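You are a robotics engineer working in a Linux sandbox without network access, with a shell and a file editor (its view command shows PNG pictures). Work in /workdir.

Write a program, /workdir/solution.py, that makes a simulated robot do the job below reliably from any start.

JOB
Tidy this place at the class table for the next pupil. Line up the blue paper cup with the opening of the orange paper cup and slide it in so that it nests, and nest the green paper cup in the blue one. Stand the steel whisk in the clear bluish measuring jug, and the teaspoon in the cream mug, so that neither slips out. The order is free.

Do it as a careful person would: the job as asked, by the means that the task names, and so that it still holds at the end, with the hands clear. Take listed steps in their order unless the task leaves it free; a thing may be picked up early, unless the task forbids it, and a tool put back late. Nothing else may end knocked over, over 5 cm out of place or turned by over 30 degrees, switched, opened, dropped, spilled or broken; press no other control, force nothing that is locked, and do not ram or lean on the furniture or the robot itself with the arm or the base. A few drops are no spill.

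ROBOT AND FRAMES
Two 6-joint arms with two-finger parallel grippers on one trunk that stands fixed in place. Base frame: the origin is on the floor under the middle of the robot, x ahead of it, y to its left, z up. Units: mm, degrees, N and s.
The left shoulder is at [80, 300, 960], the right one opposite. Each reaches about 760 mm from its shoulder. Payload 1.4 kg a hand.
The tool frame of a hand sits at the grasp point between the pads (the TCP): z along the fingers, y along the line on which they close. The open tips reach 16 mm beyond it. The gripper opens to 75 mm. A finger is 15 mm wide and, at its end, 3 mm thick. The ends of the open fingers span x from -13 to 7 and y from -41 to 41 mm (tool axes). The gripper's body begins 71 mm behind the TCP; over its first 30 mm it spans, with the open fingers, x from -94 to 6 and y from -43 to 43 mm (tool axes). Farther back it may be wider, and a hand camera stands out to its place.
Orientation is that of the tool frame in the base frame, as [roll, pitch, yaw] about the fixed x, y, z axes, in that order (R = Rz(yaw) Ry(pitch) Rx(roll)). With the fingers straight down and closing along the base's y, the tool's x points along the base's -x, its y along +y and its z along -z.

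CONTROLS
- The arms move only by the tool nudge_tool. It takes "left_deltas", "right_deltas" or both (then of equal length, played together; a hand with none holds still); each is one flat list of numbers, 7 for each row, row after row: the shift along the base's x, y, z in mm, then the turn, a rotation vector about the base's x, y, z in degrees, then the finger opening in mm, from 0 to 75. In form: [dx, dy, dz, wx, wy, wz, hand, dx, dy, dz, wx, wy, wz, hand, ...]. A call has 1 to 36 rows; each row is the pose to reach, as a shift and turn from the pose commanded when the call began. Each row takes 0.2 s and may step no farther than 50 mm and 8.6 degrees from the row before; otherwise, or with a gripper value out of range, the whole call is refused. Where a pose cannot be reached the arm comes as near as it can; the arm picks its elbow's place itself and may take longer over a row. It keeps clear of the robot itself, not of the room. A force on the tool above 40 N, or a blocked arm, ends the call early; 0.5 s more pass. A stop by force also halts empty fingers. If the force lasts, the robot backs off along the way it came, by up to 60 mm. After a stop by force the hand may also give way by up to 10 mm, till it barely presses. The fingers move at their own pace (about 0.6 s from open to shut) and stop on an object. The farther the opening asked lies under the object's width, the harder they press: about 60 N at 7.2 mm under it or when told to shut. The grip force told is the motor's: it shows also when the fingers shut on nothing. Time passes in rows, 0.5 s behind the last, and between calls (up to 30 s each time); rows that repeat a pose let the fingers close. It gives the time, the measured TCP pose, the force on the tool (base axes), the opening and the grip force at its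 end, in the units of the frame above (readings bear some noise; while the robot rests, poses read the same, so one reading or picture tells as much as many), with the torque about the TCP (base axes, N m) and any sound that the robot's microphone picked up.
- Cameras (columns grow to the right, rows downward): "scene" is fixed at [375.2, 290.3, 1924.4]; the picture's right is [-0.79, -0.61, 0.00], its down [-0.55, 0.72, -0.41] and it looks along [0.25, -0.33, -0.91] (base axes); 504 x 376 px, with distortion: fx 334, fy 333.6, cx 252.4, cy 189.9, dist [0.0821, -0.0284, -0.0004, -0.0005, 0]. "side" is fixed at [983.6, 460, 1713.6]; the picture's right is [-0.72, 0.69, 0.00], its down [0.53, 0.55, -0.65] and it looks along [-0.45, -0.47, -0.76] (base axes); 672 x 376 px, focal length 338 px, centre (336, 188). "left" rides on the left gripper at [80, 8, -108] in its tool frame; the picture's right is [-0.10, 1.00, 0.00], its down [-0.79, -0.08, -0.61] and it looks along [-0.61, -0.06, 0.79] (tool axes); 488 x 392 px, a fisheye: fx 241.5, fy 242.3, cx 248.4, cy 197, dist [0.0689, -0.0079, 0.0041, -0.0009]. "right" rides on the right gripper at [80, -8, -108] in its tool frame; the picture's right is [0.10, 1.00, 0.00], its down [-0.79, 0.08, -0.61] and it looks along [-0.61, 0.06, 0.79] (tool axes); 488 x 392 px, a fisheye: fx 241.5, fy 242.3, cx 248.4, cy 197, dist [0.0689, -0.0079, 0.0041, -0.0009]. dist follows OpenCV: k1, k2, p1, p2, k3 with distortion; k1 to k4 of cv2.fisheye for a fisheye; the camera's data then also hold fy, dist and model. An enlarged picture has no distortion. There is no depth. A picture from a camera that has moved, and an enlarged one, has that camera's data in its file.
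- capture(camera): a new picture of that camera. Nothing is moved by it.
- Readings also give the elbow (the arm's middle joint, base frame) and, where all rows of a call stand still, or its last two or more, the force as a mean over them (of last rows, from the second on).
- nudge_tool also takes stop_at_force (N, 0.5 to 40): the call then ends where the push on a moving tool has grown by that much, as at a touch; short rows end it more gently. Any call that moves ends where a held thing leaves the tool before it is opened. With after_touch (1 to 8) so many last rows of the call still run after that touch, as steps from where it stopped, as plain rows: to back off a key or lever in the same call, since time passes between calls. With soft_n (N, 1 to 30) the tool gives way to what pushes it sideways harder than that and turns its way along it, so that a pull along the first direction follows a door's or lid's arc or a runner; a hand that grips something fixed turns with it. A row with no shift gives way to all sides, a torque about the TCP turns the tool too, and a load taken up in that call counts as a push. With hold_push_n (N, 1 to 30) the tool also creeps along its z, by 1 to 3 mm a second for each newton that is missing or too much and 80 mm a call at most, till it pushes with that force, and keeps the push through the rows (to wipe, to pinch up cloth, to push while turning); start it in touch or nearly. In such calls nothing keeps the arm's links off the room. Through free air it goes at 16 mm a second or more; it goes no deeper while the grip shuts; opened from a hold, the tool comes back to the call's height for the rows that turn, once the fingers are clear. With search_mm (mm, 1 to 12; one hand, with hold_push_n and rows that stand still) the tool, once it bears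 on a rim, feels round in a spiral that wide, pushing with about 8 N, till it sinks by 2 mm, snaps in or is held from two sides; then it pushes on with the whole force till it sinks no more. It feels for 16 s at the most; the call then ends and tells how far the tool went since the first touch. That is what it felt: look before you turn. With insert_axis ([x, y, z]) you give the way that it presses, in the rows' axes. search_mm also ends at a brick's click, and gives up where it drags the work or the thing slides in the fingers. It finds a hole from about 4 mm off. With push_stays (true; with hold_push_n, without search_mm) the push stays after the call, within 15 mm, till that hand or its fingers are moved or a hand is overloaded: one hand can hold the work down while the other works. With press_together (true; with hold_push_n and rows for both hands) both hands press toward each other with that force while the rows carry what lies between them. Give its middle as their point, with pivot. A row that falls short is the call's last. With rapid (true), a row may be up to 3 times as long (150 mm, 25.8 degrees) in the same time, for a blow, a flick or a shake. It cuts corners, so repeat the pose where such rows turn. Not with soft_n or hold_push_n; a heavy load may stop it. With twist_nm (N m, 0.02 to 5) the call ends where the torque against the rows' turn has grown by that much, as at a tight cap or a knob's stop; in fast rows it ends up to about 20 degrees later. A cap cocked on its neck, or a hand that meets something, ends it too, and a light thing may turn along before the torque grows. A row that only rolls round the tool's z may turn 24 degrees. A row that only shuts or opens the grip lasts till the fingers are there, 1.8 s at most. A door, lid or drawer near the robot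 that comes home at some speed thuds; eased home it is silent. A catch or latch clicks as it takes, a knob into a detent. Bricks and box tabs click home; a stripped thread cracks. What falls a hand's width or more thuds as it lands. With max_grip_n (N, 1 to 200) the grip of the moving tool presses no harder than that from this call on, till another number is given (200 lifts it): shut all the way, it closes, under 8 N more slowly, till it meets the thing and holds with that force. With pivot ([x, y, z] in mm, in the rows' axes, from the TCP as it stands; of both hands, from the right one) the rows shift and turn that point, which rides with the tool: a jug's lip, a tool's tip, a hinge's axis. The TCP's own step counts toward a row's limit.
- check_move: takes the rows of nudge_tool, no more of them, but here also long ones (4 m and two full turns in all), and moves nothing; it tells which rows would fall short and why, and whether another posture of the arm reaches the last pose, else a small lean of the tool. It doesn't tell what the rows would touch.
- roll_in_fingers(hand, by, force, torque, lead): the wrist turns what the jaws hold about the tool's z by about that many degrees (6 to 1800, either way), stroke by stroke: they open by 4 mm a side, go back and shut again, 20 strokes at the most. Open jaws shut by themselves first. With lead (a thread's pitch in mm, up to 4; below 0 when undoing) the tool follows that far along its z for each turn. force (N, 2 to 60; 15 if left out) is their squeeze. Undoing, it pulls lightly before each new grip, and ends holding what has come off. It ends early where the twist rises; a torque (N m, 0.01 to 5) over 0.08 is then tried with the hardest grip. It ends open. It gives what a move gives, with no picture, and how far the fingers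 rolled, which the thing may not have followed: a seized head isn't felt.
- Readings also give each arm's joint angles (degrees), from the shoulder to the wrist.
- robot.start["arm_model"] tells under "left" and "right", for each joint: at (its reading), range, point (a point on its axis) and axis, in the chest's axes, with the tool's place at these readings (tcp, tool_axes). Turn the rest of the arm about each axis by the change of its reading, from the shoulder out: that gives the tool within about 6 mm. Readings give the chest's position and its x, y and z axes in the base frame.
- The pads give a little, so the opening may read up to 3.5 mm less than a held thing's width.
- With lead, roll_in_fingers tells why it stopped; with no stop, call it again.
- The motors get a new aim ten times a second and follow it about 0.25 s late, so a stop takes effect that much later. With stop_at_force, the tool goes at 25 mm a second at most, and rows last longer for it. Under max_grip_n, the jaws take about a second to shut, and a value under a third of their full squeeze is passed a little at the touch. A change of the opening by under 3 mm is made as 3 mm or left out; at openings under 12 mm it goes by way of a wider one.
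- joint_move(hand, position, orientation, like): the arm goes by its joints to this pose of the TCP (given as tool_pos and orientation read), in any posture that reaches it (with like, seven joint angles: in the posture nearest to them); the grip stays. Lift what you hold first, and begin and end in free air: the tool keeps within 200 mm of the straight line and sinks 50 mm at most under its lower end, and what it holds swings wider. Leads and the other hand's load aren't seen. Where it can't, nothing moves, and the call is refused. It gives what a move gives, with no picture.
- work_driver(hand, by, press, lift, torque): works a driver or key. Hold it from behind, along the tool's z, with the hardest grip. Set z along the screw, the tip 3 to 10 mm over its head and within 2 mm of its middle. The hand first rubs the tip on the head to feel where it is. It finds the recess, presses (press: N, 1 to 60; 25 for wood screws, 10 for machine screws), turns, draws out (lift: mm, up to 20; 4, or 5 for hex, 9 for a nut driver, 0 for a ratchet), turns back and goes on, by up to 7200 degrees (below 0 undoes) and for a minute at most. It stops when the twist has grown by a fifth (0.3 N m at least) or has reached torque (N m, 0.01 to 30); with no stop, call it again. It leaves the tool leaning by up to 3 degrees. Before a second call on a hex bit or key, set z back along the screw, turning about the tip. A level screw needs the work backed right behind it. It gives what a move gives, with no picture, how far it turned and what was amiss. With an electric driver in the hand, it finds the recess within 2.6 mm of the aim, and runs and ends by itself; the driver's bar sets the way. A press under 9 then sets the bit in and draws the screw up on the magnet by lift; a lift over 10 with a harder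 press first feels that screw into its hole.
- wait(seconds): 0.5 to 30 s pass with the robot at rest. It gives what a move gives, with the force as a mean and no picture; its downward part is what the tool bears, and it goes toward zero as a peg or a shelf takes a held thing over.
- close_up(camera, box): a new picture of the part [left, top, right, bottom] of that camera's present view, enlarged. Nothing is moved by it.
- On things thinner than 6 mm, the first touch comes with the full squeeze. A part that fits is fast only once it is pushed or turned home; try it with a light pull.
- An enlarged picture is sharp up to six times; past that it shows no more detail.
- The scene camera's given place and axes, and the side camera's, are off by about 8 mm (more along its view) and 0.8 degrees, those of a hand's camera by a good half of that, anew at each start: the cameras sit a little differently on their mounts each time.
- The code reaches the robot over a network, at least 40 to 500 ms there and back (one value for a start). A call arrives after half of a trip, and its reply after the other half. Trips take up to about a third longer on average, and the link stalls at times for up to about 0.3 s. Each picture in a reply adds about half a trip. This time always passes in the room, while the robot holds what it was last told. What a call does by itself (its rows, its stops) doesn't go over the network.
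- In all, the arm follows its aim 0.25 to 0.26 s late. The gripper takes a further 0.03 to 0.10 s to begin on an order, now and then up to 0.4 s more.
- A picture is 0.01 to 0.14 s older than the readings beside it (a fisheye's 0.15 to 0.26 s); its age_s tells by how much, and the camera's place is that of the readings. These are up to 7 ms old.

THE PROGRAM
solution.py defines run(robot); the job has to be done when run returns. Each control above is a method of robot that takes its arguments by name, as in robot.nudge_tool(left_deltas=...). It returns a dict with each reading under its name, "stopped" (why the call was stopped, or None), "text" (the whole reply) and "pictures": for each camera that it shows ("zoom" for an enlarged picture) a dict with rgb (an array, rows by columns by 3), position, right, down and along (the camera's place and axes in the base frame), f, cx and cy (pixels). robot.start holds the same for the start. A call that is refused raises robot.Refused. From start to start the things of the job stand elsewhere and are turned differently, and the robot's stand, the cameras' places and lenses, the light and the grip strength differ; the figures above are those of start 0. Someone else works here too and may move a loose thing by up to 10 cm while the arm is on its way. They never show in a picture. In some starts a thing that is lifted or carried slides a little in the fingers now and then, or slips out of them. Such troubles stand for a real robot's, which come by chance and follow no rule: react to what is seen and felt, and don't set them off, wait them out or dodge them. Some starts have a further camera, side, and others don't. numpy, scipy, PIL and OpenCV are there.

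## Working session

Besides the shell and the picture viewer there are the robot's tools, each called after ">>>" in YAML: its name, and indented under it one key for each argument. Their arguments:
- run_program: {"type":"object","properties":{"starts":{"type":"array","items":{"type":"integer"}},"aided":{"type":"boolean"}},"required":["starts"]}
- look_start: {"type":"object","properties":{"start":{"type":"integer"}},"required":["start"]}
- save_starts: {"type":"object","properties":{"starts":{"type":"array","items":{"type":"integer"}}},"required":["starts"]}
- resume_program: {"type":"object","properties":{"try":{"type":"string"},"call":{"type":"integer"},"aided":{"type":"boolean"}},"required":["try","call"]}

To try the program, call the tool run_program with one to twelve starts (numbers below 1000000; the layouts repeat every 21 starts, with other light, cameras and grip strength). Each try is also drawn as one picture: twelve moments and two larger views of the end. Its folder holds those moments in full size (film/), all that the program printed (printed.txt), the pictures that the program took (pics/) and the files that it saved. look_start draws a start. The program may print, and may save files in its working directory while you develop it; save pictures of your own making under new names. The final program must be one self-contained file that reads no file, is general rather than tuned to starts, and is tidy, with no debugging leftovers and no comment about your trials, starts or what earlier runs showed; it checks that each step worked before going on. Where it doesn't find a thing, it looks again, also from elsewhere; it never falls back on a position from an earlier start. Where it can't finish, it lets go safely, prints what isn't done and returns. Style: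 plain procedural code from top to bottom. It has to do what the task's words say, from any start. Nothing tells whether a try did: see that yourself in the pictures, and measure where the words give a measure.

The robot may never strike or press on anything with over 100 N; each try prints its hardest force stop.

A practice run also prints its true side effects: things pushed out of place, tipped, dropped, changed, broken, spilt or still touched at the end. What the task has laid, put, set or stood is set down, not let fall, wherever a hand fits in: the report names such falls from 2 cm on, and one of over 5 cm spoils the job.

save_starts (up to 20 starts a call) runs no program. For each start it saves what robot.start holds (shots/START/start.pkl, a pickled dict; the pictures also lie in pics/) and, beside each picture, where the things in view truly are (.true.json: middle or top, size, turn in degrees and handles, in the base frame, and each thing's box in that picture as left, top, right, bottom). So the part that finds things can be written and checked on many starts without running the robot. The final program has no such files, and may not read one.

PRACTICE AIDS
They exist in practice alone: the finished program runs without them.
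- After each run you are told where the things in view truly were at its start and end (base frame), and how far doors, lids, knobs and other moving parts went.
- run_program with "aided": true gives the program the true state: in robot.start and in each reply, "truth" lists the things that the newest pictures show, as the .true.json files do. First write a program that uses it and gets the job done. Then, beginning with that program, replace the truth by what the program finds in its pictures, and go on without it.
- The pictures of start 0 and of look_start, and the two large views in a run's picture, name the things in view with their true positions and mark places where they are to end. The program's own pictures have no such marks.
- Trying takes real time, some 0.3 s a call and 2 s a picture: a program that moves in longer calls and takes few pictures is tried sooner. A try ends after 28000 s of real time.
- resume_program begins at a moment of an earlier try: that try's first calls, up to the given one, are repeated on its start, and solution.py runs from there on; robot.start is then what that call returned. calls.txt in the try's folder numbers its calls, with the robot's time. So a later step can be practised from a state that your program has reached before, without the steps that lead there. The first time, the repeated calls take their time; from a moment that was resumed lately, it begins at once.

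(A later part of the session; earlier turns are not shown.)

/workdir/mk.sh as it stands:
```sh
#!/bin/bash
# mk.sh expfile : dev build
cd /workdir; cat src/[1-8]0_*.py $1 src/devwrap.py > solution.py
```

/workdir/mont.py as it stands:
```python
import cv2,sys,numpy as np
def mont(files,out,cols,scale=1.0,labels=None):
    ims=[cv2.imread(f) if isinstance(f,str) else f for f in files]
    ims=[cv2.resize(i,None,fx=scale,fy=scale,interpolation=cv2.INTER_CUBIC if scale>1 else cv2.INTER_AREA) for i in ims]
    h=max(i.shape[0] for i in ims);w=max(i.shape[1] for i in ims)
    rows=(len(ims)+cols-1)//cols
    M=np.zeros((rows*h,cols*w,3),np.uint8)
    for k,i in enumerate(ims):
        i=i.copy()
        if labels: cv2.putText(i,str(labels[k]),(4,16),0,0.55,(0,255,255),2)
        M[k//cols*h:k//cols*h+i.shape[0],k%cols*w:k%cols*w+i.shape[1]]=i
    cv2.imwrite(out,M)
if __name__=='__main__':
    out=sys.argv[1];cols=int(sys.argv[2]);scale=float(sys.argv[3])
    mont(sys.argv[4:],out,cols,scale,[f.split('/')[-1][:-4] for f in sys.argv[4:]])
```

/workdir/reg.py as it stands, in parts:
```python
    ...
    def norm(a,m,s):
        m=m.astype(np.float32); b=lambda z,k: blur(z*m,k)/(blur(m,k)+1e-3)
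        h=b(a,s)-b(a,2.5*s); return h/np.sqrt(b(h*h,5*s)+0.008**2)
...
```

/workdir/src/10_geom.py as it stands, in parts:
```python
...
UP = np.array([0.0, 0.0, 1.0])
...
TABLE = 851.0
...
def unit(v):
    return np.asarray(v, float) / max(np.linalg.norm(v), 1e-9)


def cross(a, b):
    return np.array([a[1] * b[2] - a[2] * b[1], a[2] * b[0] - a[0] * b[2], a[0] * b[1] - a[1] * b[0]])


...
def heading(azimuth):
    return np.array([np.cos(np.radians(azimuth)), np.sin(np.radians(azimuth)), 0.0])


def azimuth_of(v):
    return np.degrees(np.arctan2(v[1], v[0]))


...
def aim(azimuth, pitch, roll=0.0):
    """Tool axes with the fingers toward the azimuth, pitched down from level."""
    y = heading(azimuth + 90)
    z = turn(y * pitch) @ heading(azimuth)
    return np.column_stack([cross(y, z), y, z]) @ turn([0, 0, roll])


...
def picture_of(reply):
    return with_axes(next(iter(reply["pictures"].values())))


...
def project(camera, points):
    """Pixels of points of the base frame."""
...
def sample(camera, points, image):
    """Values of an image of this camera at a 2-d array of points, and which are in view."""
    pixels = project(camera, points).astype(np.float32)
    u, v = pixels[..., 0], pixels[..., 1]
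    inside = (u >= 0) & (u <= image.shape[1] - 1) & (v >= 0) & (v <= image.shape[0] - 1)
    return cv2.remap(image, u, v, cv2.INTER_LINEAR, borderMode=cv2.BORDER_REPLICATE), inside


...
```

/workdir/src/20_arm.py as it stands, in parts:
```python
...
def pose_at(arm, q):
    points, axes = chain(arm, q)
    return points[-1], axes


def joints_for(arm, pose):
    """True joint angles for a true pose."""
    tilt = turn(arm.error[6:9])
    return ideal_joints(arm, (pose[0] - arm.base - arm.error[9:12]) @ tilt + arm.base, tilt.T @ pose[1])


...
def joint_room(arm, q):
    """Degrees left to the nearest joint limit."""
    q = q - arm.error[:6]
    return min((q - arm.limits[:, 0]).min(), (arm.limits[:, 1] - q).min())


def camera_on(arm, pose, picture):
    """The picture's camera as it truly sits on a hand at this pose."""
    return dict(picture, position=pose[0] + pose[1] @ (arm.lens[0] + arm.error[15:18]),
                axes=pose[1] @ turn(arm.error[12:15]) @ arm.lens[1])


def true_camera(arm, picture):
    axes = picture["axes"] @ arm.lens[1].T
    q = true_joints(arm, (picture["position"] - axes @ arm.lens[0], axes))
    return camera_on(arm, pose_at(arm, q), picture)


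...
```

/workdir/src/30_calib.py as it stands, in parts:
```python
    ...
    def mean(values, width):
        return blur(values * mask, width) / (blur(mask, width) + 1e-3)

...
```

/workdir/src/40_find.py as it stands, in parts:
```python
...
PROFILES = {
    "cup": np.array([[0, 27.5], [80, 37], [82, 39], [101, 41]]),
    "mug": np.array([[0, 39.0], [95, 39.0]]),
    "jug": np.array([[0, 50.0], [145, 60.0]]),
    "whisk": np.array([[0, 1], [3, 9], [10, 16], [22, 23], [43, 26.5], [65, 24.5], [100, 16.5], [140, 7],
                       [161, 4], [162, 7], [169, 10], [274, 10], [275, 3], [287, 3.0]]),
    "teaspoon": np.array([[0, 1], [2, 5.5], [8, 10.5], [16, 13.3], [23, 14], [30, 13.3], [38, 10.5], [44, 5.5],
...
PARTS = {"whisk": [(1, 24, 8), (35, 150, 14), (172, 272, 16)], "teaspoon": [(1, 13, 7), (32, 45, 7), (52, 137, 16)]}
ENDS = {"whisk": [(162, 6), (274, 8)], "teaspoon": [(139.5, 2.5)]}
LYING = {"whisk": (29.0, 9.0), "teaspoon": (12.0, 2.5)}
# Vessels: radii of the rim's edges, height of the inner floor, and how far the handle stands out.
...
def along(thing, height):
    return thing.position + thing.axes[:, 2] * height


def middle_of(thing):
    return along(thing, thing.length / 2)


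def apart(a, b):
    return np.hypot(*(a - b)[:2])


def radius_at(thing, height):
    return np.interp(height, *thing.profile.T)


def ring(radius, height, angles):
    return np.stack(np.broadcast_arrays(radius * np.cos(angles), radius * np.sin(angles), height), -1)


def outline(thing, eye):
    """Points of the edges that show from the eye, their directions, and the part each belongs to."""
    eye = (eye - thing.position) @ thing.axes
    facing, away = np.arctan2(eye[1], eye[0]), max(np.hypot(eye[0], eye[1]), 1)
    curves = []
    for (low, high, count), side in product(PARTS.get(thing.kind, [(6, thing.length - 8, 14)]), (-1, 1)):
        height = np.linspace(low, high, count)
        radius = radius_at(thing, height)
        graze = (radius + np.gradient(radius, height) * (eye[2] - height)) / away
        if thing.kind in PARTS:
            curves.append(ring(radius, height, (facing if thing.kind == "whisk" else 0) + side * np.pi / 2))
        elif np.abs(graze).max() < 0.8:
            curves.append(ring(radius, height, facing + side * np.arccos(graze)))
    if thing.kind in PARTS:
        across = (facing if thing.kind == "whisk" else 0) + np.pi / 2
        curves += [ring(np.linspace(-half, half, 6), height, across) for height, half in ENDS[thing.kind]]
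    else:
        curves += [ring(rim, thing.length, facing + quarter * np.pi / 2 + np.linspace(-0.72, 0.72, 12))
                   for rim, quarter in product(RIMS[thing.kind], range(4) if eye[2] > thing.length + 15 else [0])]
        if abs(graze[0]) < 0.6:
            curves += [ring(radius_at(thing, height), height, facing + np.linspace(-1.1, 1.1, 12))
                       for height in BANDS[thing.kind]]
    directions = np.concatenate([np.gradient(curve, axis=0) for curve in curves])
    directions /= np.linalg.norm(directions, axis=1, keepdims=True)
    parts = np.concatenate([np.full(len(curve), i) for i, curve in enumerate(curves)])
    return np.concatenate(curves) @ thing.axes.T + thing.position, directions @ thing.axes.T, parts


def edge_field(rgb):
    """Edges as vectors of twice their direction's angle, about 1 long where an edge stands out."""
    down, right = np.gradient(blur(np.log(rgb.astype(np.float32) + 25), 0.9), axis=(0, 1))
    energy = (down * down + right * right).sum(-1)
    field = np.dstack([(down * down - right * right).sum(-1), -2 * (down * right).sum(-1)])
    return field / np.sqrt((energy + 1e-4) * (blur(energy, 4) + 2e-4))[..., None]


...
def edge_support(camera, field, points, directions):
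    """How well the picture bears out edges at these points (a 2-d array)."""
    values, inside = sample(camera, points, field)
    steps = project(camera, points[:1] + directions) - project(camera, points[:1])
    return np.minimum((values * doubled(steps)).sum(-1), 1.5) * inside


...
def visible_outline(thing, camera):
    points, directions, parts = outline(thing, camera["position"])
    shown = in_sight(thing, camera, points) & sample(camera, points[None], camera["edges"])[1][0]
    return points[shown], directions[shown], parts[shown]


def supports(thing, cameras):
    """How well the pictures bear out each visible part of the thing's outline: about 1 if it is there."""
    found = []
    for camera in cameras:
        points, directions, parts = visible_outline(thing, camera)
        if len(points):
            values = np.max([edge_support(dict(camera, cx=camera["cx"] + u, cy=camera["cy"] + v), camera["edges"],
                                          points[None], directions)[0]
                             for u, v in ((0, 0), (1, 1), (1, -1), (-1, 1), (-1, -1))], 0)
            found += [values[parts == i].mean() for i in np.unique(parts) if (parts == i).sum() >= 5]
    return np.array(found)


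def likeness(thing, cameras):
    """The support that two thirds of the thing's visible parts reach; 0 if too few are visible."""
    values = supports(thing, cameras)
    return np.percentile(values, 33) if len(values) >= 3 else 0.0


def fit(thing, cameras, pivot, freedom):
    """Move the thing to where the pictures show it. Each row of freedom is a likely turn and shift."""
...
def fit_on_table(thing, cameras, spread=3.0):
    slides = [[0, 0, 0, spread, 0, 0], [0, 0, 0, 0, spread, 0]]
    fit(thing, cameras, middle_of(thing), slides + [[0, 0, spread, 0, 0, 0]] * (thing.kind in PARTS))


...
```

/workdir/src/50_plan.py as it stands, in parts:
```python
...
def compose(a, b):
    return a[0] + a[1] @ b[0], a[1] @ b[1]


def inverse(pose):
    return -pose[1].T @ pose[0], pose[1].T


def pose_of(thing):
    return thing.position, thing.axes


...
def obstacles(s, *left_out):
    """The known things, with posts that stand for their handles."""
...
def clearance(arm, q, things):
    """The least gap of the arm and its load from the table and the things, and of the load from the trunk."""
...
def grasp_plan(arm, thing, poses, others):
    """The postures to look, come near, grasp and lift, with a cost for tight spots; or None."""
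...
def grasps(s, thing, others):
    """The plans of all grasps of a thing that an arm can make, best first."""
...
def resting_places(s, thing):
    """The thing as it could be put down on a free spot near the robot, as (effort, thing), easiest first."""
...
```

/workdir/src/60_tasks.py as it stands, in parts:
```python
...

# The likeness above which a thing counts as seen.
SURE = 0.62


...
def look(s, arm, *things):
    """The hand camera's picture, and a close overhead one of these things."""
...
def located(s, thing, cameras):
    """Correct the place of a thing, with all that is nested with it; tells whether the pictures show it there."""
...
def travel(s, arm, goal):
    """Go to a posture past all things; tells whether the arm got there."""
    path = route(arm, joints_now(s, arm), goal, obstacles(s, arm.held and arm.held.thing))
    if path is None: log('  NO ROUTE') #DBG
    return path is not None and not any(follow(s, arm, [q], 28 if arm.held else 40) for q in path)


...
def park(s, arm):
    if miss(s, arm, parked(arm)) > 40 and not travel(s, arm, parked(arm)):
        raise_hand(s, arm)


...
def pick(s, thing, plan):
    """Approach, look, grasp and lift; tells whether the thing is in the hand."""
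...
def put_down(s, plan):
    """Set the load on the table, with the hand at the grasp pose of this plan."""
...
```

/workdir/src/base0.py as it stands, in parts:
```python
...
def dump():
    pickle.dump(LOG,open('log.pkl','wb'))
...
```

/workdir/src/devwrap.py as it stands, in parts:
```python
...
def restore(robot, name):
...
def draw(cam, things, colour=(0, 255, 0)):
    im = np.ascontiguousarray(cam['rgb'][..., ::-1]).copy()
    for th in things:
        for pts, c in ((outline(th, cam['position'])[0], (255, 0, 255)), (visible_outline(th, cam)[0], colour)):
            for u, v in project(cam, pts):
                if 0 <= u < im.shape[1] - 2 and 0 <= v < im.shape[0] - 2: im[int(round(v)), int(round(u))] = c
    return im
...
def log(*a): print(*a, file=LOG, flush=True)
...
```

View /workdir/v/a.jpg

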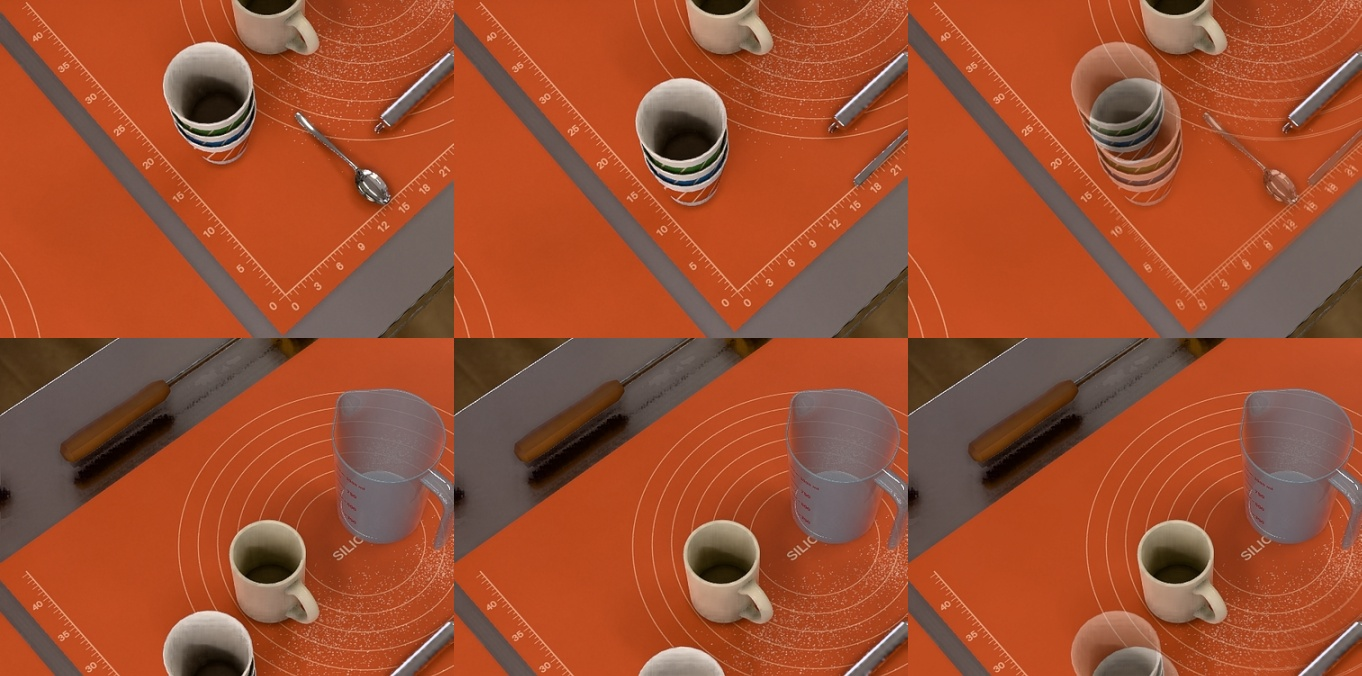

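```bash
cd /workdir; export OMP_NUM_THREADS=1; cat dev.py | head -20; cat > score.py <<'E'
"""score.py RUN...: part supports of true samples and of decoys (the thing moved 35-90 mm, then fitted)."""
import sys,pickle,copy,re,numpy as np,glob
src=''.join(open(f).read() for f in sorted(glob.glob('src/[1-6]0_*.py')))
src='\n'.join(l for l in src.split('\n') if not l.endswith('#DBG'))
exec(src)
rng=np.random.default_rng(1); rows=[]
for run in sys.argv[2:]:
    S=pickle.load(open(f'runs/{run}/samples.pkl','rb')); cache={}; lastkey={}
    for call,tag,name,cams,tr in S:
        th=cams[0]['things'][name]
        if tag.startswith('held'): continue
        m=re.match(r'T\[\s*(-?\d+)\s+(-?\d+)\s+(-?\d+)',tr)
        key=(tag,name,len(cams)>2,*np.round(th.position/30),*np.round(cams[0]['position']/30))
        lastkey[key]=lastkey.get(key,0)+1
        if lastkey[key]>2: continue
        for c in cams:
            if id(c['rgb']) not in cache:
                if len(cache)>20: cache={}
                cache[id(c['rgb'])]=edge_field(c['rgb'])
        cams=[dict(c,edges=cache[id(c['rgb'])]) for c in cams]
        true=None if not m else np.hypot(int(m[1])-11,int(m[2]))<25
        if tag=='located': fit_on_table(th,cams)
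        rows.append((run,call,tag,name,len(cams)>2,true,supports(th,cams),likeness(th,cams)))
        if tag=='located' and true is not False:
            p=th.position.copy(),th.axes.copy()
            for k in range(2):
                th.position=p[0]+heading(rng.uniform(0,360))*rng.uniform(30,90); th.axes=p[1]
                fit_on_table(th,cams)
                rows.append((run,call,'decoy',name,len(cams)>2,False,supports(th,cams),likeness(th,cams)))
            th.position,th.axes=p
pickle.dump(rows,open(sys.argv[1],'wb'))
E
cat > score_show.py <<'E'
import pickle,sys,numpy as np
np.set_printoptions(precision=2,suppress=True,linewidth=200)
rows=[r for f in sys.argv[1:] for r in pickle.load(open(f,'rb'))]
for kind in ('cup','mug','jug','whisk','teaspoon'):
    for survey in (False,True):
        R=[r for r in rows if r[3].endswith(kind) and r[4]==survey]
        for tag,sel,rev in (('true',lambda r:r[2]=='located' and r[5] is not False,False),('inside',lambda r:r[2]=='inside',False),('decoy',lambda r:r[2]=='decoy',True),('false',lambda r:r[2]=='located' and r[5] is False,True)):
            v=sorted([r[7] for r in R if sel(r)],reverse=rev)
            if v: print(kind,'survey' if survey else 'look',tag,len(v),np.array(v[:7]),'med %.2f'%np.median(v))
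E
(python3 score.py v/s1.pkl 017_start1 & python3 score.py v/s5.pkl 017_start5; wait); python3 score_show.py v/s1.pkl v/s5.pkl
```

```text
import glob,pickle,time,sys,json
for f in sorted(glob.glob('/workdir/src/[1-9]0_*.py')): exec(compile(open(f).read(),f,'exec'))
np.set_printoptions(suppress=True,linewidth=200,precision=2)
sys.path.insert(0,'/workdir')
from mont import mont
def save(name,im): cv2.imwrite(name,np.ascontiguousarray(np.clip(im,0,255).astype(np.uint8)[...,::-1] if im.ndim==3 else np.clip(im,0,255).astype(np.uint8)))
def fresh(start):
    return SimpleNamespace(reading=start,scene=with_axes(start['pictures']['scene']),first={h:with_axes(start['pictures'][h]) for h in HANDS},arms={h:describe_arm(start,h) for h in HANDS},scene_error=np.zeros(6),views=[],things={})Traceback (most recent call last):
  File "/workdir/score.py", line 20, in <module>
    cams=[dict(c,edges=cache[id(c['rgb'])]) for c in cams]
                       ~~~~~^^^^^^^^^^^^^^
KeyError: 139908281600784
Traceback (most recent call last):
  File "/workdir/score.py", line 20, in <module>
    cams=[dict(c,edges=cache[id(c['rgb'])]) for c in cams]
                       ~~~~~^^^^^^^^^^^^^^
KeyError: 140362675729200
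Traceback (most recent call last):
  File "/workdir/score_show.py", line 3, in <module>
    rows=[r for f in sys.argv[1:] for r in pickle.load(open(f,'rb'))]
                                                       ~~~~^^^^^^^^
FileNotFoundError: [Errno 2] No such file or directory: 'v/s1.pkl'
```

```bash
cd /workdir; export OMP_NUM_THREADS=1; python3 - <<'E'
s=open('score.py').read()
s=s.replace("""        for c in cams:
            if id(c['rgb']) not in cache:
                if len(cache)>20: cache={}
""","""        if len(cache)>20: cache={}
        for c in cams:
            if id(c['rgb']) not in cache:
""")
open('score.py','w').write(s)
E
(python3 score.py v/s1.pkl 017_start1 & python3 score.py v/s5.pkl 017_start5; wait); python3 score_show.py v/s1.pkl v/s5.pkl
```

```text
cup look true 38 [0. 0. 0. 0. 0. 0. 0.] med 1.07
cup look inside 4 [0.96 1.08 1.12 1.23] med 1.10
cup look decoy 76 [1.09 0.6  0.59 0.52 0.52 0.49 0.45] med 0.26
cup survey true 25 [1.17 1.21 1.23 1.24 1.25 1.26 1.29] med 1.35
cup survey decoy 50 [0.58 0.52 0.52 0.5  0.49 0.48 0.48] med 0.30
mug look true 4 [0.86 0.91 1.04 1.06] med 0.97
mug look decoy 8 [0.46 0.38 0.35 0.3  0.24 0.23 0.17] med 0.27
mug survey true 4 [1.13 1.13 1.16 1.17] med 1.15
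mug survey decoy 8 [0.56 0.39 0.36 0.31 0.24 0.13 0.07] med 0.28
jug look true 2 [1.13 1.37] med 1.25
jug look decoy 4 [0.35 0.29 0.21 0.14] med 0.25
jug survey true 4 [1.06 1.07 1.08 1.09] med 1.07
jug survey decoy 8 [0.58 0.48 0.33 0.32 0.3  0.25 0.23] med 0.31
whisk look true 8 [0.45 0.47 0.5  0.55 0.62 0.78 0.84] med 0.59
whisk look inside 1 [0.7] med 0.70
whisk look decoy 16 [0.49 0.46 0.42 0.41 0.38 0.38 0.36] med 0.31
whisk survey true 14 [0.27 0.31 0.43 0.45 0.62 0.62 0.65] med 0.65
whisk survey inside 1 [0.31] med 0.31
whisk survey decoy 28 [0.71 0.63 0.56 0.53 0.5  0.49 0.47] med 0.41
teaspoon look true 8 [0.95 0.98 1.   1.04 1.1  1.13 1.16] med 1.07
teaspoon look inside 2 [0.66 0.98] med 0.82
teaspoon look decoy 16 [0.66 0.52 0.4  0.35 0.34 0.31 0.31] med 0.30
teaspoon survey true 9 [0.51 0.78 0.85 1.   1.04 1.18 1.18] med 1.04
teaspoon survey inside 5 [0.42 0.69 0.76 0.77 0.83] med 0.76
teaspoon survey decoy 18 [0.63 0.61 0.51 0.47 0.46 0.43 0.42] med 0.35
```

```bash
cd /workdir; export OMP_NUM_THREADS=1; cat > sview.py <<'E'
import sys,pickle,glob,re,numpy as np
src=''.join(open(f).read() for f in sorted(glob.glob('src/[1-6]0_*.py')))
exec('\n'.join(l for l in src.split('\n') if not l.endswith('#DBG')))
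from mont import mont
np.set_printoptions(precision=1,suppress=True,linewidth=200)
def crop(th,cams,size=None):
    best=max(cams,key=lambda c:len(visible_outline(th,c)[0])); c=best
    px=project(c,outline(th,c['position'])[0]); lo,hi=px.min(0)-25,px.max(0)+25
    lo=np.maximum(lo,0).astype(int); hi=np.minimum(hi,c['rgb'].shape[1::-1]).astype(int)
    k=420/max(hi-lo); im=cv2.resize(np.ascontiguousarray(c['rgb'][lo[1]:hi[1],lo[0]:hi[0],::-1]),None,fx=k,fy=k,interpolation=cv2.INTER_CUBIC)
    for u,v in (project(c,visible_outline(th,c)[0])-lo+.5)*k-.5: cv2.circle(im,(int(u),int(v)),1,(0,255,0),-1)
    return im
if __name__=='__main__':
    ims=[]
    for spec in sys.argv[1:]:
        run,call,name,*tag=spec.split(':'); S=pickle.load(open(f'runs/{run}/samples.pkl','rb'))
        for c,t,n,cams,tr in S:
            if c==int(call) and n==name and (not tag or t==tag[0]):
                cams=[dict(x,edges=edge_field(x['rgb'])) for x in cams]; th=cams[0]['things'][n]
                print(spec,t,supports(th,cams),tr); ims.append(crop(th,cams)); break
    mont(ims,'v/a.jpg',3)
E
python3 sview.py 017_start1:58:whisk 017_start5:52:whisk 017_start5:336:whisk:inside 017_start1:254:teaspoon:inside 017_start5:291:teaspoon:inside 017_start1:58:teaspoon
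```

```text
017_start1:58:whisk located [ 1.   1.5  1.   1.5  1.2  1.1  0.9  1.3  1.1  1.1  1.5 -0.   1.3  1.   1.   1.5 -0.   1.1] T[12  4  7] z877 t3/94
017_start5:52:whisk located [0.9 1.3 1.3 1.  1.2 1.  1.2 1.4 1.4 0.9 0.8 0.7] T[13  0  7] z877 t1/94
017_start5:336:whisk:inside inside [ 0.2  0.6  1.   0.7  1.2  1.2 -0.2  0.   1.   1.1  0. ] T[13  3 -1] z974 t126/35
017_start1:254:teaspoon:inside inside [1.3 0.8 1.4 0.3 1.5 0.7 0.3 0.3 1.3 0.6 0.3] T[31 13  0] z921 t67/33
017_start5:291:teaspoon:inside inside [ 0.7  0.7  0.9  0.5  1.3 -0.   1.5  0.9  0.5  0.9] T[11 -4 -1] z924 t77/22
017_start1:58:teaspoon located [1.2 1.2 1.3 1.1 1.3 1.4 1.4 1.5 1.2 1.3 1.  1.4 1.4] T[9 4 0] z858 t9/94
```

View /workdir/v/a.jpg

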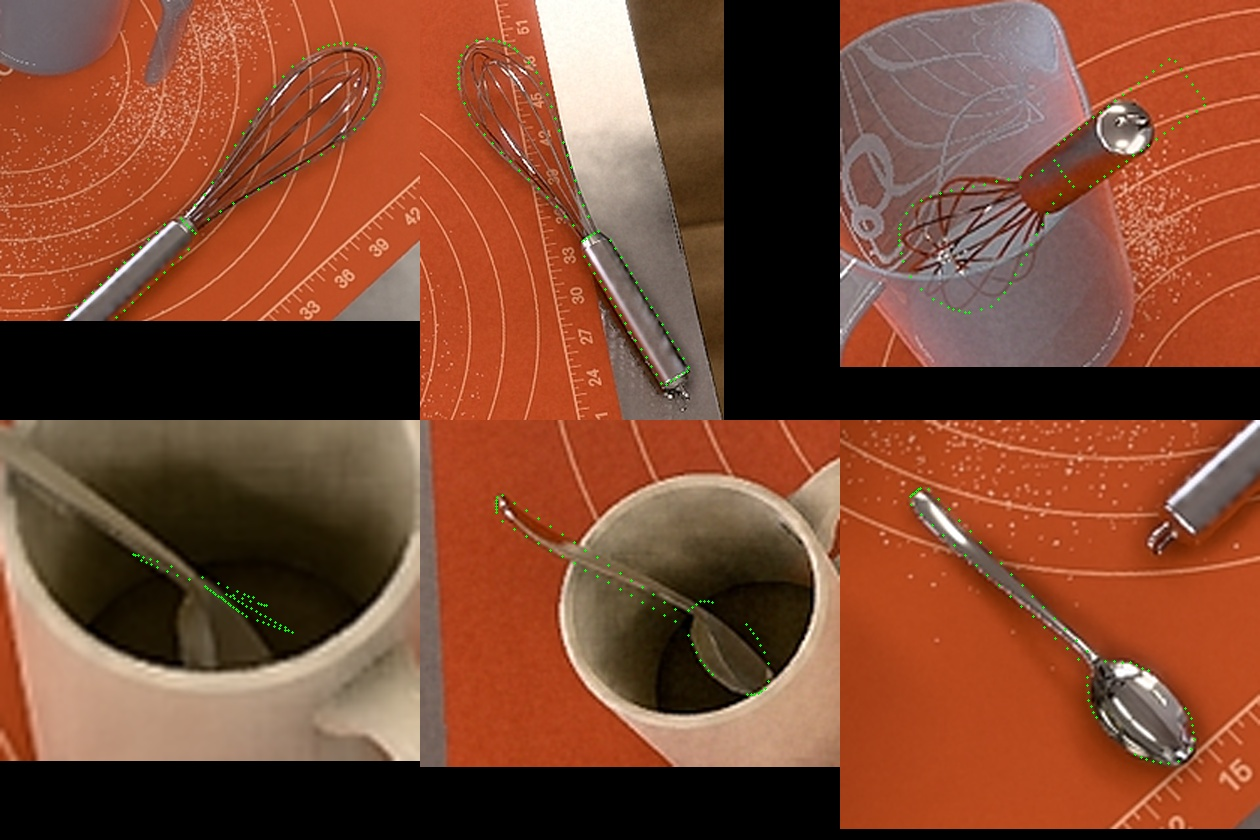

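```bash
cd /workdir; export OMP_NUM_THREADS=1; cp -r src src_bak2; python3 - <<'E'
s=open('src/40_find.py').read()
s=s.replace("""[[0, 1], [3, 9], [10, 16], [22, 23], [43, 26.5], [65, 24.5], [100, 16.5], [140, 7],
                       [161, 4], [162, 7], [169, 10], [274, 10], [275, 3], [287, 3.0]]""","""[[0, 1], [3, 8.5], [10, 15.5], [22, 22], [43, 25.5], [65, 23.5], [100, 16], [140, 7],
                       [161, 4], [162, 7.5], [169, 9.5], [274, 9.5], [275, 3], [287, 3.0]]""")
s=s.replace('''ENDS = {"whisk": [(162, 6), (274, 8)], "teaspoon": [(139.5, 2.5)]}\n''','')
s=s.replace("""    if thing.kind in PARTS:
        across = (facing if thing.kind == "whisk" else 0) + np.pi / 2
        curves += [ring(np.linspace(-half, half, 6), height, across) for height, half in ENDS[thing.kind]]
    else:
""","""    if thing.kind == "whisk":
        curves += [ring(radius_at(thing, end), end, facing + np.linspace(-0.9, 0.9, 6)) for end in (162, 274)]
    elif thing.kind == "teaspoon":
        curves.append(ring(np.linspace(-2.5, 2.5, 6), thing.length - 0.5, np.pi / 2))
    else:
""")
s=s.replace("""            values = np.max([edge_support(dict(camera, cx=camera["cx"] + u, cy=camera["cy"] + v), camera["edges"],
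                                          points[None], directions)[0]
                             for u, v in ((0, 0), (1, 1), (1, -1), (-1, 1), (-1, -1))], 0)
""","""            across = np.cross(directions, points - camera["position"])
            across /= np.linalg.norm(across, axis=1, keepdims=True)
            near = points + across * np.array([0, -1.5, -0.75, 0.75, 1.5])[:, None, None]
            values = edge_support(camera, camera["edges"], near, directions).max(0)
""")
s=s.replace("if len(values) >= 3 else 0.0","if len(values) >= 2 else 0.0")
open('src/40_find.py','w').write(s)
s=open('score.py').read()
s=s.replace("""        m=re.match(r'T\\[\\s*(-?\\d+)\\s+(-?\\d+)\\s+(-?\\d+)',tr)
""","""        for o in cams[0]['things'].values(): o.profile=PROFILES[o.kind]
        known=[t for n,kw,r in C[:call+1] for t in r.get('truth') or [] if t['name'].endswith(th.kind)][-12 if th.kind=='cup' else -1:]
""").replace("true=None if not m else np.hypot(int(m[1])-11,int(m[2]))<25","true=th.kind=='cup' or apart(np.array(known[-1]['centre']),middle_of(th))<45").replace("cache={}; lastkey={}","cache={}; lastkey={}; C=[(n,kw,{'truth':r.get('truth')}) for n,kw,r in pickle.load(open(f'runs/{run}/calls.pkl','rb'))]")
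s=s.replace("""        rows.append((run,call,tag,name""","""        if tag=='inside': fit(th,cams,middle_of(th),np.diag([2.5,2.5,0,3,3,3]))
        rows.append((run,call,tag,name""")
open('score.py','w').write(s)
E
(python3 score.py v/s1.pkl 017_start1 & python3 score.py v/s5.pkl 017_start5; wait); python3 score_show.py v/s1.pkl v/s5.pkl
```

```text
cup look true 38 [0.87 1.   1.04 1.05 1.06 1.06 1.08] med 1.23
cup look inside 4 [1.08 1.12 1.24 1.25] med 1.18
cup look decoy 76 [1.04 0.63 0.52 0.51 0.51 0.49 0.46] med 0.26
cup survey true 25 [1.16 1.18 1.2  1.25 1.25 1.25 1.28] med 1.39
cup survey decoy 50 [0.6  0.52 0.49 0.48 0.47 0.45 0.45] med 0.24
mug look true 4 [0.9  1.09 1.09 1.26] med 1.09
mug look decoy 8 [0.41 0.37 0.34 0.3  0.24 0.2  0.13] med 0.27
mug survey true 4 [1.1  1.13 1.23 1.23] med 1.18
mug survey decoy 8 [0.54 0.37 0.29 0.26 0.12 0.12 0.01] med 0.19
jug look true 2 [1.08 1.4 ] med 1.24
jug look decoy 4 [0.31 0.23 0.22 0.17] med 0.22
jug survey true 4 [1.   1.01 1.02 1.02] med 1.02
jug survey decoy 8 [0.53 0.4  0.29 0.25 0.24 0.24 0.15] med 0.25
whisk look true 8 [0.44 0.62 0.89 0.97 1.   1.05 1.07] med 0.99
whisk look inside 1 [0.71] med 0.71
whisk look decoy 16 [0.53 0.44 0.41 0.4  0.33 0.33 0.31] med 0.29
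whisk survey true 14 [0.33 0.37 0.38 0.41 0.48 0.59 0.65] med 0.67
whisk survey inside 1 [0.32] med 0.32
whisk survey decoy 28 [0.65 0.53 0.52 0.46 0.46 0.45 0.44] med 0.36
teaspoon look true 8 [0.89 0.99 1.01 1.02 1.06 1.09 1.09] med 1.04
teaspoon look inside 2 [0.92 0.92] med 0.92
teaspoon look decoy 16 [0.64 0.46 0.36 0.35 0.34 0.29 0.28] med 0.25
teaspoon survey true 9 [0.46 0.76 0.82 0.96 1.06 1.1  1.11] med 1.06
teaspoon survey inside 5 [0.45 0.77 0.77 0.8  0.83] med 0.77
teaspoon survey decoy 18 [0.61 0.57 0.54 0.41 0.4  0.39 0.35] med 0.28
```

```bash
cd /workdir; python3 - <<'E'
import pickle,numpy as np
np.set_printoptions(precision=1,suppress=True,linewidth=200)
rows=[r for f in ('v/s1.pkl','v/s5.pkl') for r in pickle.load(open(f,'rb'))]
for r in rows:
    if r[3] in('whisk','teaspoon') and r[2]=='located' and (r[7]<0.8 or r[3]=='whisk'): print(r[0][-1],r[1],r[3],r[4],r[5],'%.2f'%r[7],r[6])
    if r[2]=='decoy' and r[7]>0.62: print(r[0][-1],r[1:6],'%.2f'%r[7],r[6])
E
python3 -c "
import pickle
C=pickle.load(open('/workdir/runs/017_start5/calls.pkl','rb'))
for t in C[0][2]['truth']: print(t)
print(C[52][2].keys(), C[52][2].get('truth'))" | cut -c1-250
```

```text
1 58 whisk True True 1.06 [1.1 1.5 1.1 1.4 1.1 1.1 1.  1.2 1.  1.1 1.5 0.5 1.2 1.1 1.1 1.4 0.5 1. ]
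1 102 whisk True True 1.05 [1.1 1.5 1.  1.4 1.  1.1 1.  1.2 1.1 1.1 1.5 0.5 1.3 1.1 1.1 1.4 0.5 1. ]
1 (212, 'decoy', 'teaspoon', False, False) 0.64 [0.7 0.7 0.6]
1 254 teaspoon True False 0.46 [0.2 0.8 0.3 0.5 1.  0.6 1.5 0.2 0.9 0.3 0.4 1.  0.6 1.4]
1 268 whisk False True 1.00 [1.3 1.5 1.3 0.4 1.  1. ]
1 285 whisk False True 1.05 [1.1 1.5 1.3 0.4 1.1 1. ]
1 289 whisk False True 0.97 [1.5 0.9 0.8 1.  1.1 1. ]
1 310 whisk False True 1.07 [1.5 1.  0.9 1.2 1.1 1.2]
5 52 whisk True True 0.70 [0.6 1.3 1.3 0.6 1.3 1.1 1.1 1.2 1.4 0.7 0.6 0.4]
5 52 teaspoon True True 0.76 [0.8 0.9 0.6 1.1 0.9 0.8 1.2 1.4 0.8 0.6 1.  0.8 0.6 1.1 1.4 0.6]
5 (57, 'decoy', 'blue cup', False, False) 1.04 [1.3 1.3 1.5 1.  1.  1.  1.5 0.4 1.2 1.3 0.8 1.4 0.9]
5 (73, 'decoy', 'orange cup', False, False) 0.63 [0.6 0.8]
5 81 whisk True True 0.79 [0.7 1.4 1.4 0.8 1.3 1.1 1.3 1.3 1.4 0.8 0.7 0.6]
5 296 whisk False True 0.89 [1.1 0.9 1.2 1.4 1.1 0.8 0.8 1.3 0.9 1.2 0.8 0.4]
5 301 whisk False True 1.09 [1.4 1.3 1.4 1.1 0.6 0.8 1.3 1.2 1.1 0.1]
5 336 whisk True False 0.75 [0.1 1.5 1.  0.7 1.5 1.  0.9 0.1 0.4 1.5 1.3]
5 342 whisk True False 0.74 [ 0.1  1.5  1.1  0.7  1.5  1.   0.8 -0.1  0.4  1.5  1.3]
5 371 whisk True False 0.59 [0.1 0.7 1.3 0.1 0.7 1.3 0.  0.7 0.9 0.6 0.7 0.  1.4 0.1 0.7 0.8 0.7 0.7 0.1 1.4]
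5 371 whisk True False 0.33 [0.4 0.8 0.  0.2 1.3 1.4 0.3 0.4 0.7]
5 391 whisk True False 0.41 [ 0.3  1.   1.3  0.7  0.9  0.8 -0.2 -0.2]
5 (391, 'decoy', 'whisk', True, False) 0.65 [0.3 0.8 0.9]
5 391 whisk True False 0.65 [ 1.2  0.1  0.6  1.3  1.3  0.1  0.7  1.2  1.2  0.2  0.7  0.9  0.6  0.7  0.1  1.4  1.2  0.1  0.8  0.9  0.7  0.7 -0.1  1.4]
5 397 whisk False False 0.44 [ 0.7  0.6  0.4  0.8 -0.   1.4  1.   0.1  0.8  0.9  1.4  0.6 -0.   0. ]
5 447 whisk True False 0.37 [ 0.1  0.8  0.9  0.7  0.3  1.  -0.   0.1  0.8  0.8  0.8  1.2  1.  -0.1  0.1  0.   0.8  0.9  0.6  0.1  0.8  0.8  0.7]
5 447 whisk True False 0.48 [ 0.   0.7  1.   0.1  0.5  1.1  1.5 -0.1  0.6  1. ]
5 475 whisk True False 0.74 [ 0.8  0.9 -0.1  0.4  1.1  1.5  0.7  0.9]
5 493 whisk True False 0.38 [ 0.2  0.8  0.9  0.7  0.3  1.  -0.1  0.1  0.8  0.8  0.8  1.2  0.9 -0.1  0.2  0.   0.7  0.9  0.6  0.1  0.9  0.8  0.6]
5 585 whisk False False 0.62 [ 0.7  0.3  0.6  0.7 -0.   1.4  1.   0.2  0.8  0.8  1.2  0.6 -0.   1.4]
{'name': 'paper cup', 'centre': [446.0, -2.0, 902.0], 'size': [82.0, 78.0, 100.0], 'yaw': 2.0, 'tilt': 0, 'foot_top_z': [851.0, 952.0]}
{'name': 'paper cup', 'centre': [568.0, 43.0, 902.0], 'size': [82.0, 78.0, 100.0], 'yaw': 47.0, 'tilt': 0, 'foot_top_z': [851.0, 952.0]}
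{'name': 'paper cup', 'centre': [609.0, 193.0, 902.0], 'size': [82.0, 78.0, 100.0], 'yaw': 167.0, 'tilt': 0, 'foot_top_z': [851.0, 952.0]}
{'name': 'whisk', 'centre': [361.0, -291.0, 877.0], 'size': [289.0, 56.0, 53.0], 'yaw': -71.0, 'tilt': 1, 'foot_top_z': [849.0, 904.0], 'handles': [[333.0, -216.0, 864.0]]}
{'name': 'measuring jug', 'centre': [730.0, -321.0, 924.0], 'size': [173.0, 120.0, 145.0], 'yaw': 51.0, 'tilt': 0, 'foot_top_z': [851.0, 996.0], 'handles': [[780.0, -259.0, 931.0]]}
{'name': 'teaspoon', 'centre': [362.0, -102.0, 858.0], 'size': [140.0, 29.0, 14.0], 'yaw': 174.0, 'tilt': 13, 'foot_top_z': [846.0, 869.0], 'handles': [[381.0, -104.0, 858.0]]}
{'name': 'mug', 'centre': [737.0, -127.0, 899.0], 'size': [116.0, 78.0, 95.0], 'yaw': -141.0, 'tilt': 0, 'foot_top_z': [851.0, 946.0], 'handles': [[695.0, -161.0, 907.0]]}
{'name': 'lidded tub', 'centre': [610.0, 440.0, 884.0], 'size': [122.0, 122.0, 65.0], 'yaw': -164.0, 'tilt': 0, 'foot_top_z': [851.0, 917.0]}
{'name': 'lidded tub lid', 'centre': [610.0, 440.0, 916.0], 'size': [130.0, 130.0, 10.0], 'yaw': -164.0, 'tilt': 0, 'foot_top_z': [911.0, 920.0]}
{'name': 'baking mat', 'centre': [600.0, 453.0, 851.0], 'corners': [[350.0, 108.0, 851.0], [850.0, 108.0, 851.0], [850.0, 798.0, 851.0], [350.0, 798.0, 851.0]], 'top_z': 851.0, 'own_corners': [[350.0, 798.0, 851.0], [350.0, 108.0, 851.0], [850.0, 108
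{'name': 'baking mat', 'centre': [605.0, -255.0, 851.0], 'corners': [[355.0, -595.0, 851.0], [855.0, -595.0, 851.0], [855.0, 85.0, 851.0], [355.0, 85.0, 851.0]], 'top_z': 851.0, 'own_corners': [[355.0, 85.0, 851.0], [355.0, -595.0, 851.0], [855.0, -5
{'name': 'sealed glove box', 'centre': [420.0, -430.0, 512.0], 'size': [220.0, 115.0, 65.0], 'yaw': -85.0, 'tilt': 0, 'foot_top_z': [480.0, 545.0]}
dict_keys(['stopped', 'text', '3.21 times; it has an f, cx and cy of its own', 'truth', 'pictures']) [{'name': 'paper cup', 'centre': [446.0, -2.0, 902.0], 'size': [82.0, 78.0, 100.0], 'yaw': 2.0, 'tilt': 0, 'foot_top_z': [851.0, 952.0]}, {'name': 'p
```

```bash
cd /workdir; export OMP_NUM_THREADS=1; python3 - <<'E'
s=open('src/40_find.py').read()
s=s.replace("[[0, 1], [3, 8.5], [10, 15.5], [22, 22], [43, 25.5], [65, 23.5], [100, 16], [140, 7],","[[0, 1], [3, 9], [10, 16], [22, 23], [43, 26], [65, 24], [100, 16], [140, 7],")
s=s.replace('''    """The support that two thirds of the thing's visible parts reach; 0 if too few are visible."""
    values = supports(thing, cameras)
    return np.percentile(values, 33) if len(values) >= 2 else 0.0''','''    """The geometric mean of the supports of the thing's visible parts; 0 if too few are visible."""
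    values = supports(thing, cameras)
    return np.exp(np.log(np.maximum(values, 0.12)).mean()) if len(values) >= 2 else 0.0''')
open('src/40_find.py','w').write(s)
E
(python3 score.py v/s1.pkl 017_start1 & python3 score.py v/s5.pkl 017_start5; wait); python3 score_show.py v/s1.pkl v/s5.pkl
```

```text
cup look true 38 [0.98 1.   1.03 1.09 1.11 1.11 1.12] med 1.24
cup look inside 4 [1.12 1.14 1.21 1.23] med 1.18
cup look decoy 76 [1.09 0.7  0.7  0.69 0.66 0.58 0.58] med 0.35
cup survey true 25 [1.22 1.27 1.29 1.3  1.3  1.31 1.34] med 1.40
cup survey decoy 50 [0.7  0.57 0.57 0.56 0.55 0.52 0.51] med 0.34
mug look true 4 [1.   1.   1.07 1.31] med 1.04
mug look decoy 8 [0.44 0.43 0.41 0.3  0.3  0.3  0.26] med 0.30
mug survey true 4 [1.16 1.17 1.29 1.29] med 1.23
mug survey decoy 8 [0.58 0.37 0.31 0.3  0.29 0.24 0.23] med 0.30
jug look true 2 [1.05 1.32] med 1.19
jug look decoy 4 [0.42 0.33 0.26 0.22] med 0.29
jug survey true 4 [1.07 1.08 1.16 1.16] med 1.12
jug survey decoy 8 [0.47 0.39 0.36 0.31 0.29 0.27 0.22] med 0.30
whisk look true 8 [0.51 0.56 0.87 0.98 0.99 0.99 1.01] med 0.98
whisk look inside 1 [0.65] med 0.65
whisk look decoy 16 [0.55 0.53 0.5  0.49 0.47 0.46 0.45] med 0.43
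whisk survey true 14 [0.39 0.41 0.48 0.49 0.49 0.57 0.58] med 0.62
whisk survey inside 1 [0.49] med 0.49
whisk survey decoy 28 [0.84 0.61 0.56 0.55 0.53 0.53 0.53] med 0.45
teaspoon look true 8 [0.94 0.99 1.02 1.06 1.06 1.09 1.11] med 1.06
teaspoon look inside 2 [0.74 1.01] med 0.87
teaspoon look decoy 16 [0.66 0.63 0.45 0.44 0.39 0.39 0.35] med 0.33
teaspoon survey true 9 [0.57 0.88 0.89 0.96 0.96 1.06 1.11] med 0.96
teaspoon survey inside 5 [0.67 0.73 0.74 0.77 0.77] med 0.74
teaspoon survey decoy 18 [0.58 0.55 0.52 0.49 0.47 0.46 0.44] med 0.40
```

```bash
cd /workdir; python3 - <<'E'
s=open('src/60_tasks.py').read()
s=s.replace("""# The likeness above which a thing counts as seen.
SURE = 0.62
""","""# The likeness above which a thing counts as seen, and the same for a utensil that a vessel partly hides.
SURE, SURE_INSIDE = 0.76, 0.62
""")
open('src/60_tasks.py','w').write(s)
E
cat > src/exp8.py <<'E'
def run(robot):
    s = restore(robot, '/workdir/runs/006_start0/state2.pkl')
    survey(s)
    thing = s.things['orange cup']; others = obstacles(s, thing)
    for effort, there in resting_places(s, thing):
        if apart(there.position, thing.position) > 90:
            change = compose(pose_of(there), inverse(pose_of(thing)))
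            for first in grasps(s, thing, others)[:20]:
                second = grasp_plan(first.arm, there, [compose(change, pose) for pose in first.poses], others)
                if second:
                    pick(s, thing, first) and put_down(s, second); park(s, first.arm); return
E
./mk.sh src/exp8.py
```

```text
(no output)
```

>>> resume_program:
  try: "006_start0"
  call: 49

```text
start 0: the program ran to its end; ended at 150 s after 33 calls; force stops 0; side effects: cup was pushed out of place; picture: runs/018_start0/film.png
truly, at the start (base frame, mm): paper cup middle [519.0, 199.0, 902.0], turned -97.0 degrees; paper cup middle [650.0, 98.0, 902.0], turned 20.0 degrees; paper cup middle [732.0, 290.0, 902.0], turned -148.0 degrees; whisk middle [435.0, -214.0, 877.0], turned 48.0 degrees; measuring jug middle [692.0, -283.0, 924.0], turned 127.0 degrees; teaspoon middle [417.0, 49.0, 857.0], turned -71.0 degrees; mug middle [738.0, -74.0, 899.0], turned 31.0 degrees; lidded tub middle [660.0, 540.0, 884.0], turned -164.0 degrees; lidded tub lid middle [660.0, 540.0, 916.0], turned -164.0 degrees; baking mat middle [650.0, 553.0, 851.0], its own corners [[400.0, 898.0, 851.0], [400.0, 208.0, 851.0], [900.0, 208.0, 851.0], [900.0, 898.0, 851.0]], 100% lying open; baking mat middle [655.0, -155.0, 851.0], its own corners [[405.0, 185.0, 851.0], [405.0, -495.0, 851.0], [905.0, -495.0, 851.0], [905.0, 185.0, 851.0]], 100% lying open; sealed glove box middle [470.0, -330.0, 512.0], turned -85.0 degrees
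truly, at the end (base frame, mm): paper cup middle [519.0, 199.0, 902.0], turned -97.0 degrees; paper cup middle [544.0, 58.0, 902.0], turned 20.0 degrees; paper cup middle [732.0, 290.0, 902.0], turned -148.0 degrees; whisk middle [435.0, -214.0, 877.0], turned 48.0 degrees; measuring jug middle [692.0, -283.0, 924.0], turned 127.0 degrees; teaspoon middle [417.0, 49.0, 857.0], turned -71.0 degrees; mug middle [738.0, -74.0, 899.0], turned 31.0 degrees
```

```bash
cd /workdir; cat > src/exp8.py <<'E'
def run(robot):
    s = restore(robot, '/workdir/runs/006_start0/state2.pkl')
    survey(s)
    thing = s.things['teaspoon']; others = obstacles(s)
    mid = middle_of(thing); az = azimuth_of(thing.axes[:, 2]); out = []
    for arm in s.arms.values():
        best = None
        for side, pitch, back, up, roll, da in product((90, -90), (15, 25, 35, 45), (40, 70, 100), (25, 45, 70), (0, 90, -90), (0, 15, -15)):
            q = joints_for(arm, (mid + UP * up - heading(az + side + da) * back, aim(az + side + da, pitch, roll)))
            if joint_room(arm, q) > 4 and clearance(arm, q, others) > 12:
                cam = camera_on(arm, pose_at(arm, q), s.glimpses[0][1]); d = cam['position'] - mid
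                px = project(cam, [along(thing, 0), along(thing, 140)])
                cost = np.degrees(np.arcsin(unit(d)[2])) + np.linalg.norm(d) / 10 + abs(unit(d) @ thing.axes[:, 2]) * 30
                if (px > 30).all() and (px < [458, 362]).all() and (best is None or cost < best[0]): best = cost, q
        if best and travel(s, arm, best[1]):
            cams = look(s, arm, thing); located(s, thing, cams)
            px = project(cams[0], [along(thing, 0), along(thing, 140)]); c = px.mean(0); w = np.abs(px[0] - px[1]).max() / 2 + 30
            z = true_camera(arm, picture_of(s.robot.close_up(camera=arm.hand, box=[int(max(c[0] - w, 0)), int(max(c[1] - w * .8, 0)), int(min(c[0] + w, 487)), int(min(c[1] + w * .8, 391))])))
            out.append((pose_of(thing), cams[0], z)); print(best[0], cams[0]['position'] - mid)
            park(s, arm)
    _pk.dump(out, open('side.pkl', 'wb'))
E
./mk.sh src/exp8.py
```

```text
(no output)
```

>>> resume_program:
  try: "006_start0"
  call: 49

```text
start 0: the program ran to its end; ended at 145 s after 29 calls; force stops 0; side effects: none; picture: runs/019_start0/film.png
truly, at the start (base frame, mm): paper cup middle [519.0, 199.0, 902.0], turned -97.0 degrees; paper cup middle [650.0, 98.0, 902.0], turned 20.0 degrees; paper cup middle [732.0, 290.0, 902.0], turned -148.0 degrees; whisk middle [435.0, -214.0, 877.0], turned 48.0 degrees; measuring jug middle [692.0, -283.0, 924.0], turned 127.0 degrees; teaspoon middle [417.0, 49.0, 857.0], turned -71.0 degrees; mug middle [738.0, -74.0, 899.0], turned 31.0 degrees; lidded tub middle [660.0, 540.0, 884.0], turned -164.0 degrees; lidded tub lid middle [660.0, 540.0, 916.0], turned -164.0 degrees; baking mat middle [650.0, 553.0, 851.0], its own corners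 [[400.0, 898.0, 851.0], [400.0, 208.0, 851.0], [900.0, 208.0, 851.0], [900.0, 898.0, 851.0]], 100% lying open; baking mat middle [655.0, -155.0, 851.0], its own corners [[405.0, 185.0, 851.0], [405.0, -495.0, 851.0], [905.0, -495.0, 851.0], [905.0, 185.0, 851.0]], 100% lying open; sealed glove box middle [470.0, -330.0, 512.0], turned -85.0 degrees
truly, at the end (base frame, mm): paper cup middle [519.0, 199.0, 902.0], turned -97.0 degrees; paper cup middle [650.0, 98.0, 902.0], turned 20.0 degrees; paper cup middle [732.0, 290.0, 902.0], turned -148.0 degrees; whisk middle [435.0, -214.0, 877.0], turned 48.0 degrees; measuring jug middle [692.0, -283.0, 924.0], turned 127.0 degrees; teaspoon middle [417.0, 49.0, 857.0], turned -71.0 degrees; mug middle [738.0, -74.0, 899.0], turned 31.0 degrees
31.984878752741853 [-177.   -48.1   35.6]
32.66589372040812 [-160.1  -62.5   41.4]
```

```bash
cd /workdir; python3 - <<'E'
exec(open('dev.py').read())
out=pickle.load(open('runs/019_start0/side.pkl','rb')); ims=[]
for (p,ax),cam,z in out:
    d=unit(ax[:,2]*[1,1,0]); k=7
    u,h=np.meshgrid(np.arange(-10,150,1/k),np.arange(26,-8,-1/k))
    pts=np.array([p[0],p[1],TABLE])+u[...,None]*d+h[...,None]*UP
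    im=np.ascontiguousarray(sample(z,pts,z['rgb'])[0][...,::-1])
    for hh in (0,5,10,15): 
        y=int((26-hh)*k); im[y,::6]=(0,255,0); cv2.putText(im,str(hh),(2,y-2),0,.4,(0,255,0))
    for uu in range(0,150,20): im[::6,int((uu+10)*k)]=(0,255,0); cv2.putText(im,str(uu),(int((uu+10)*k)+2,12),0,.4,(0,255,0))
    ims.append(im)
cv2.imwrite('v/a.jpg',np.vstack(ims))
E
```

```text
(no output)
```

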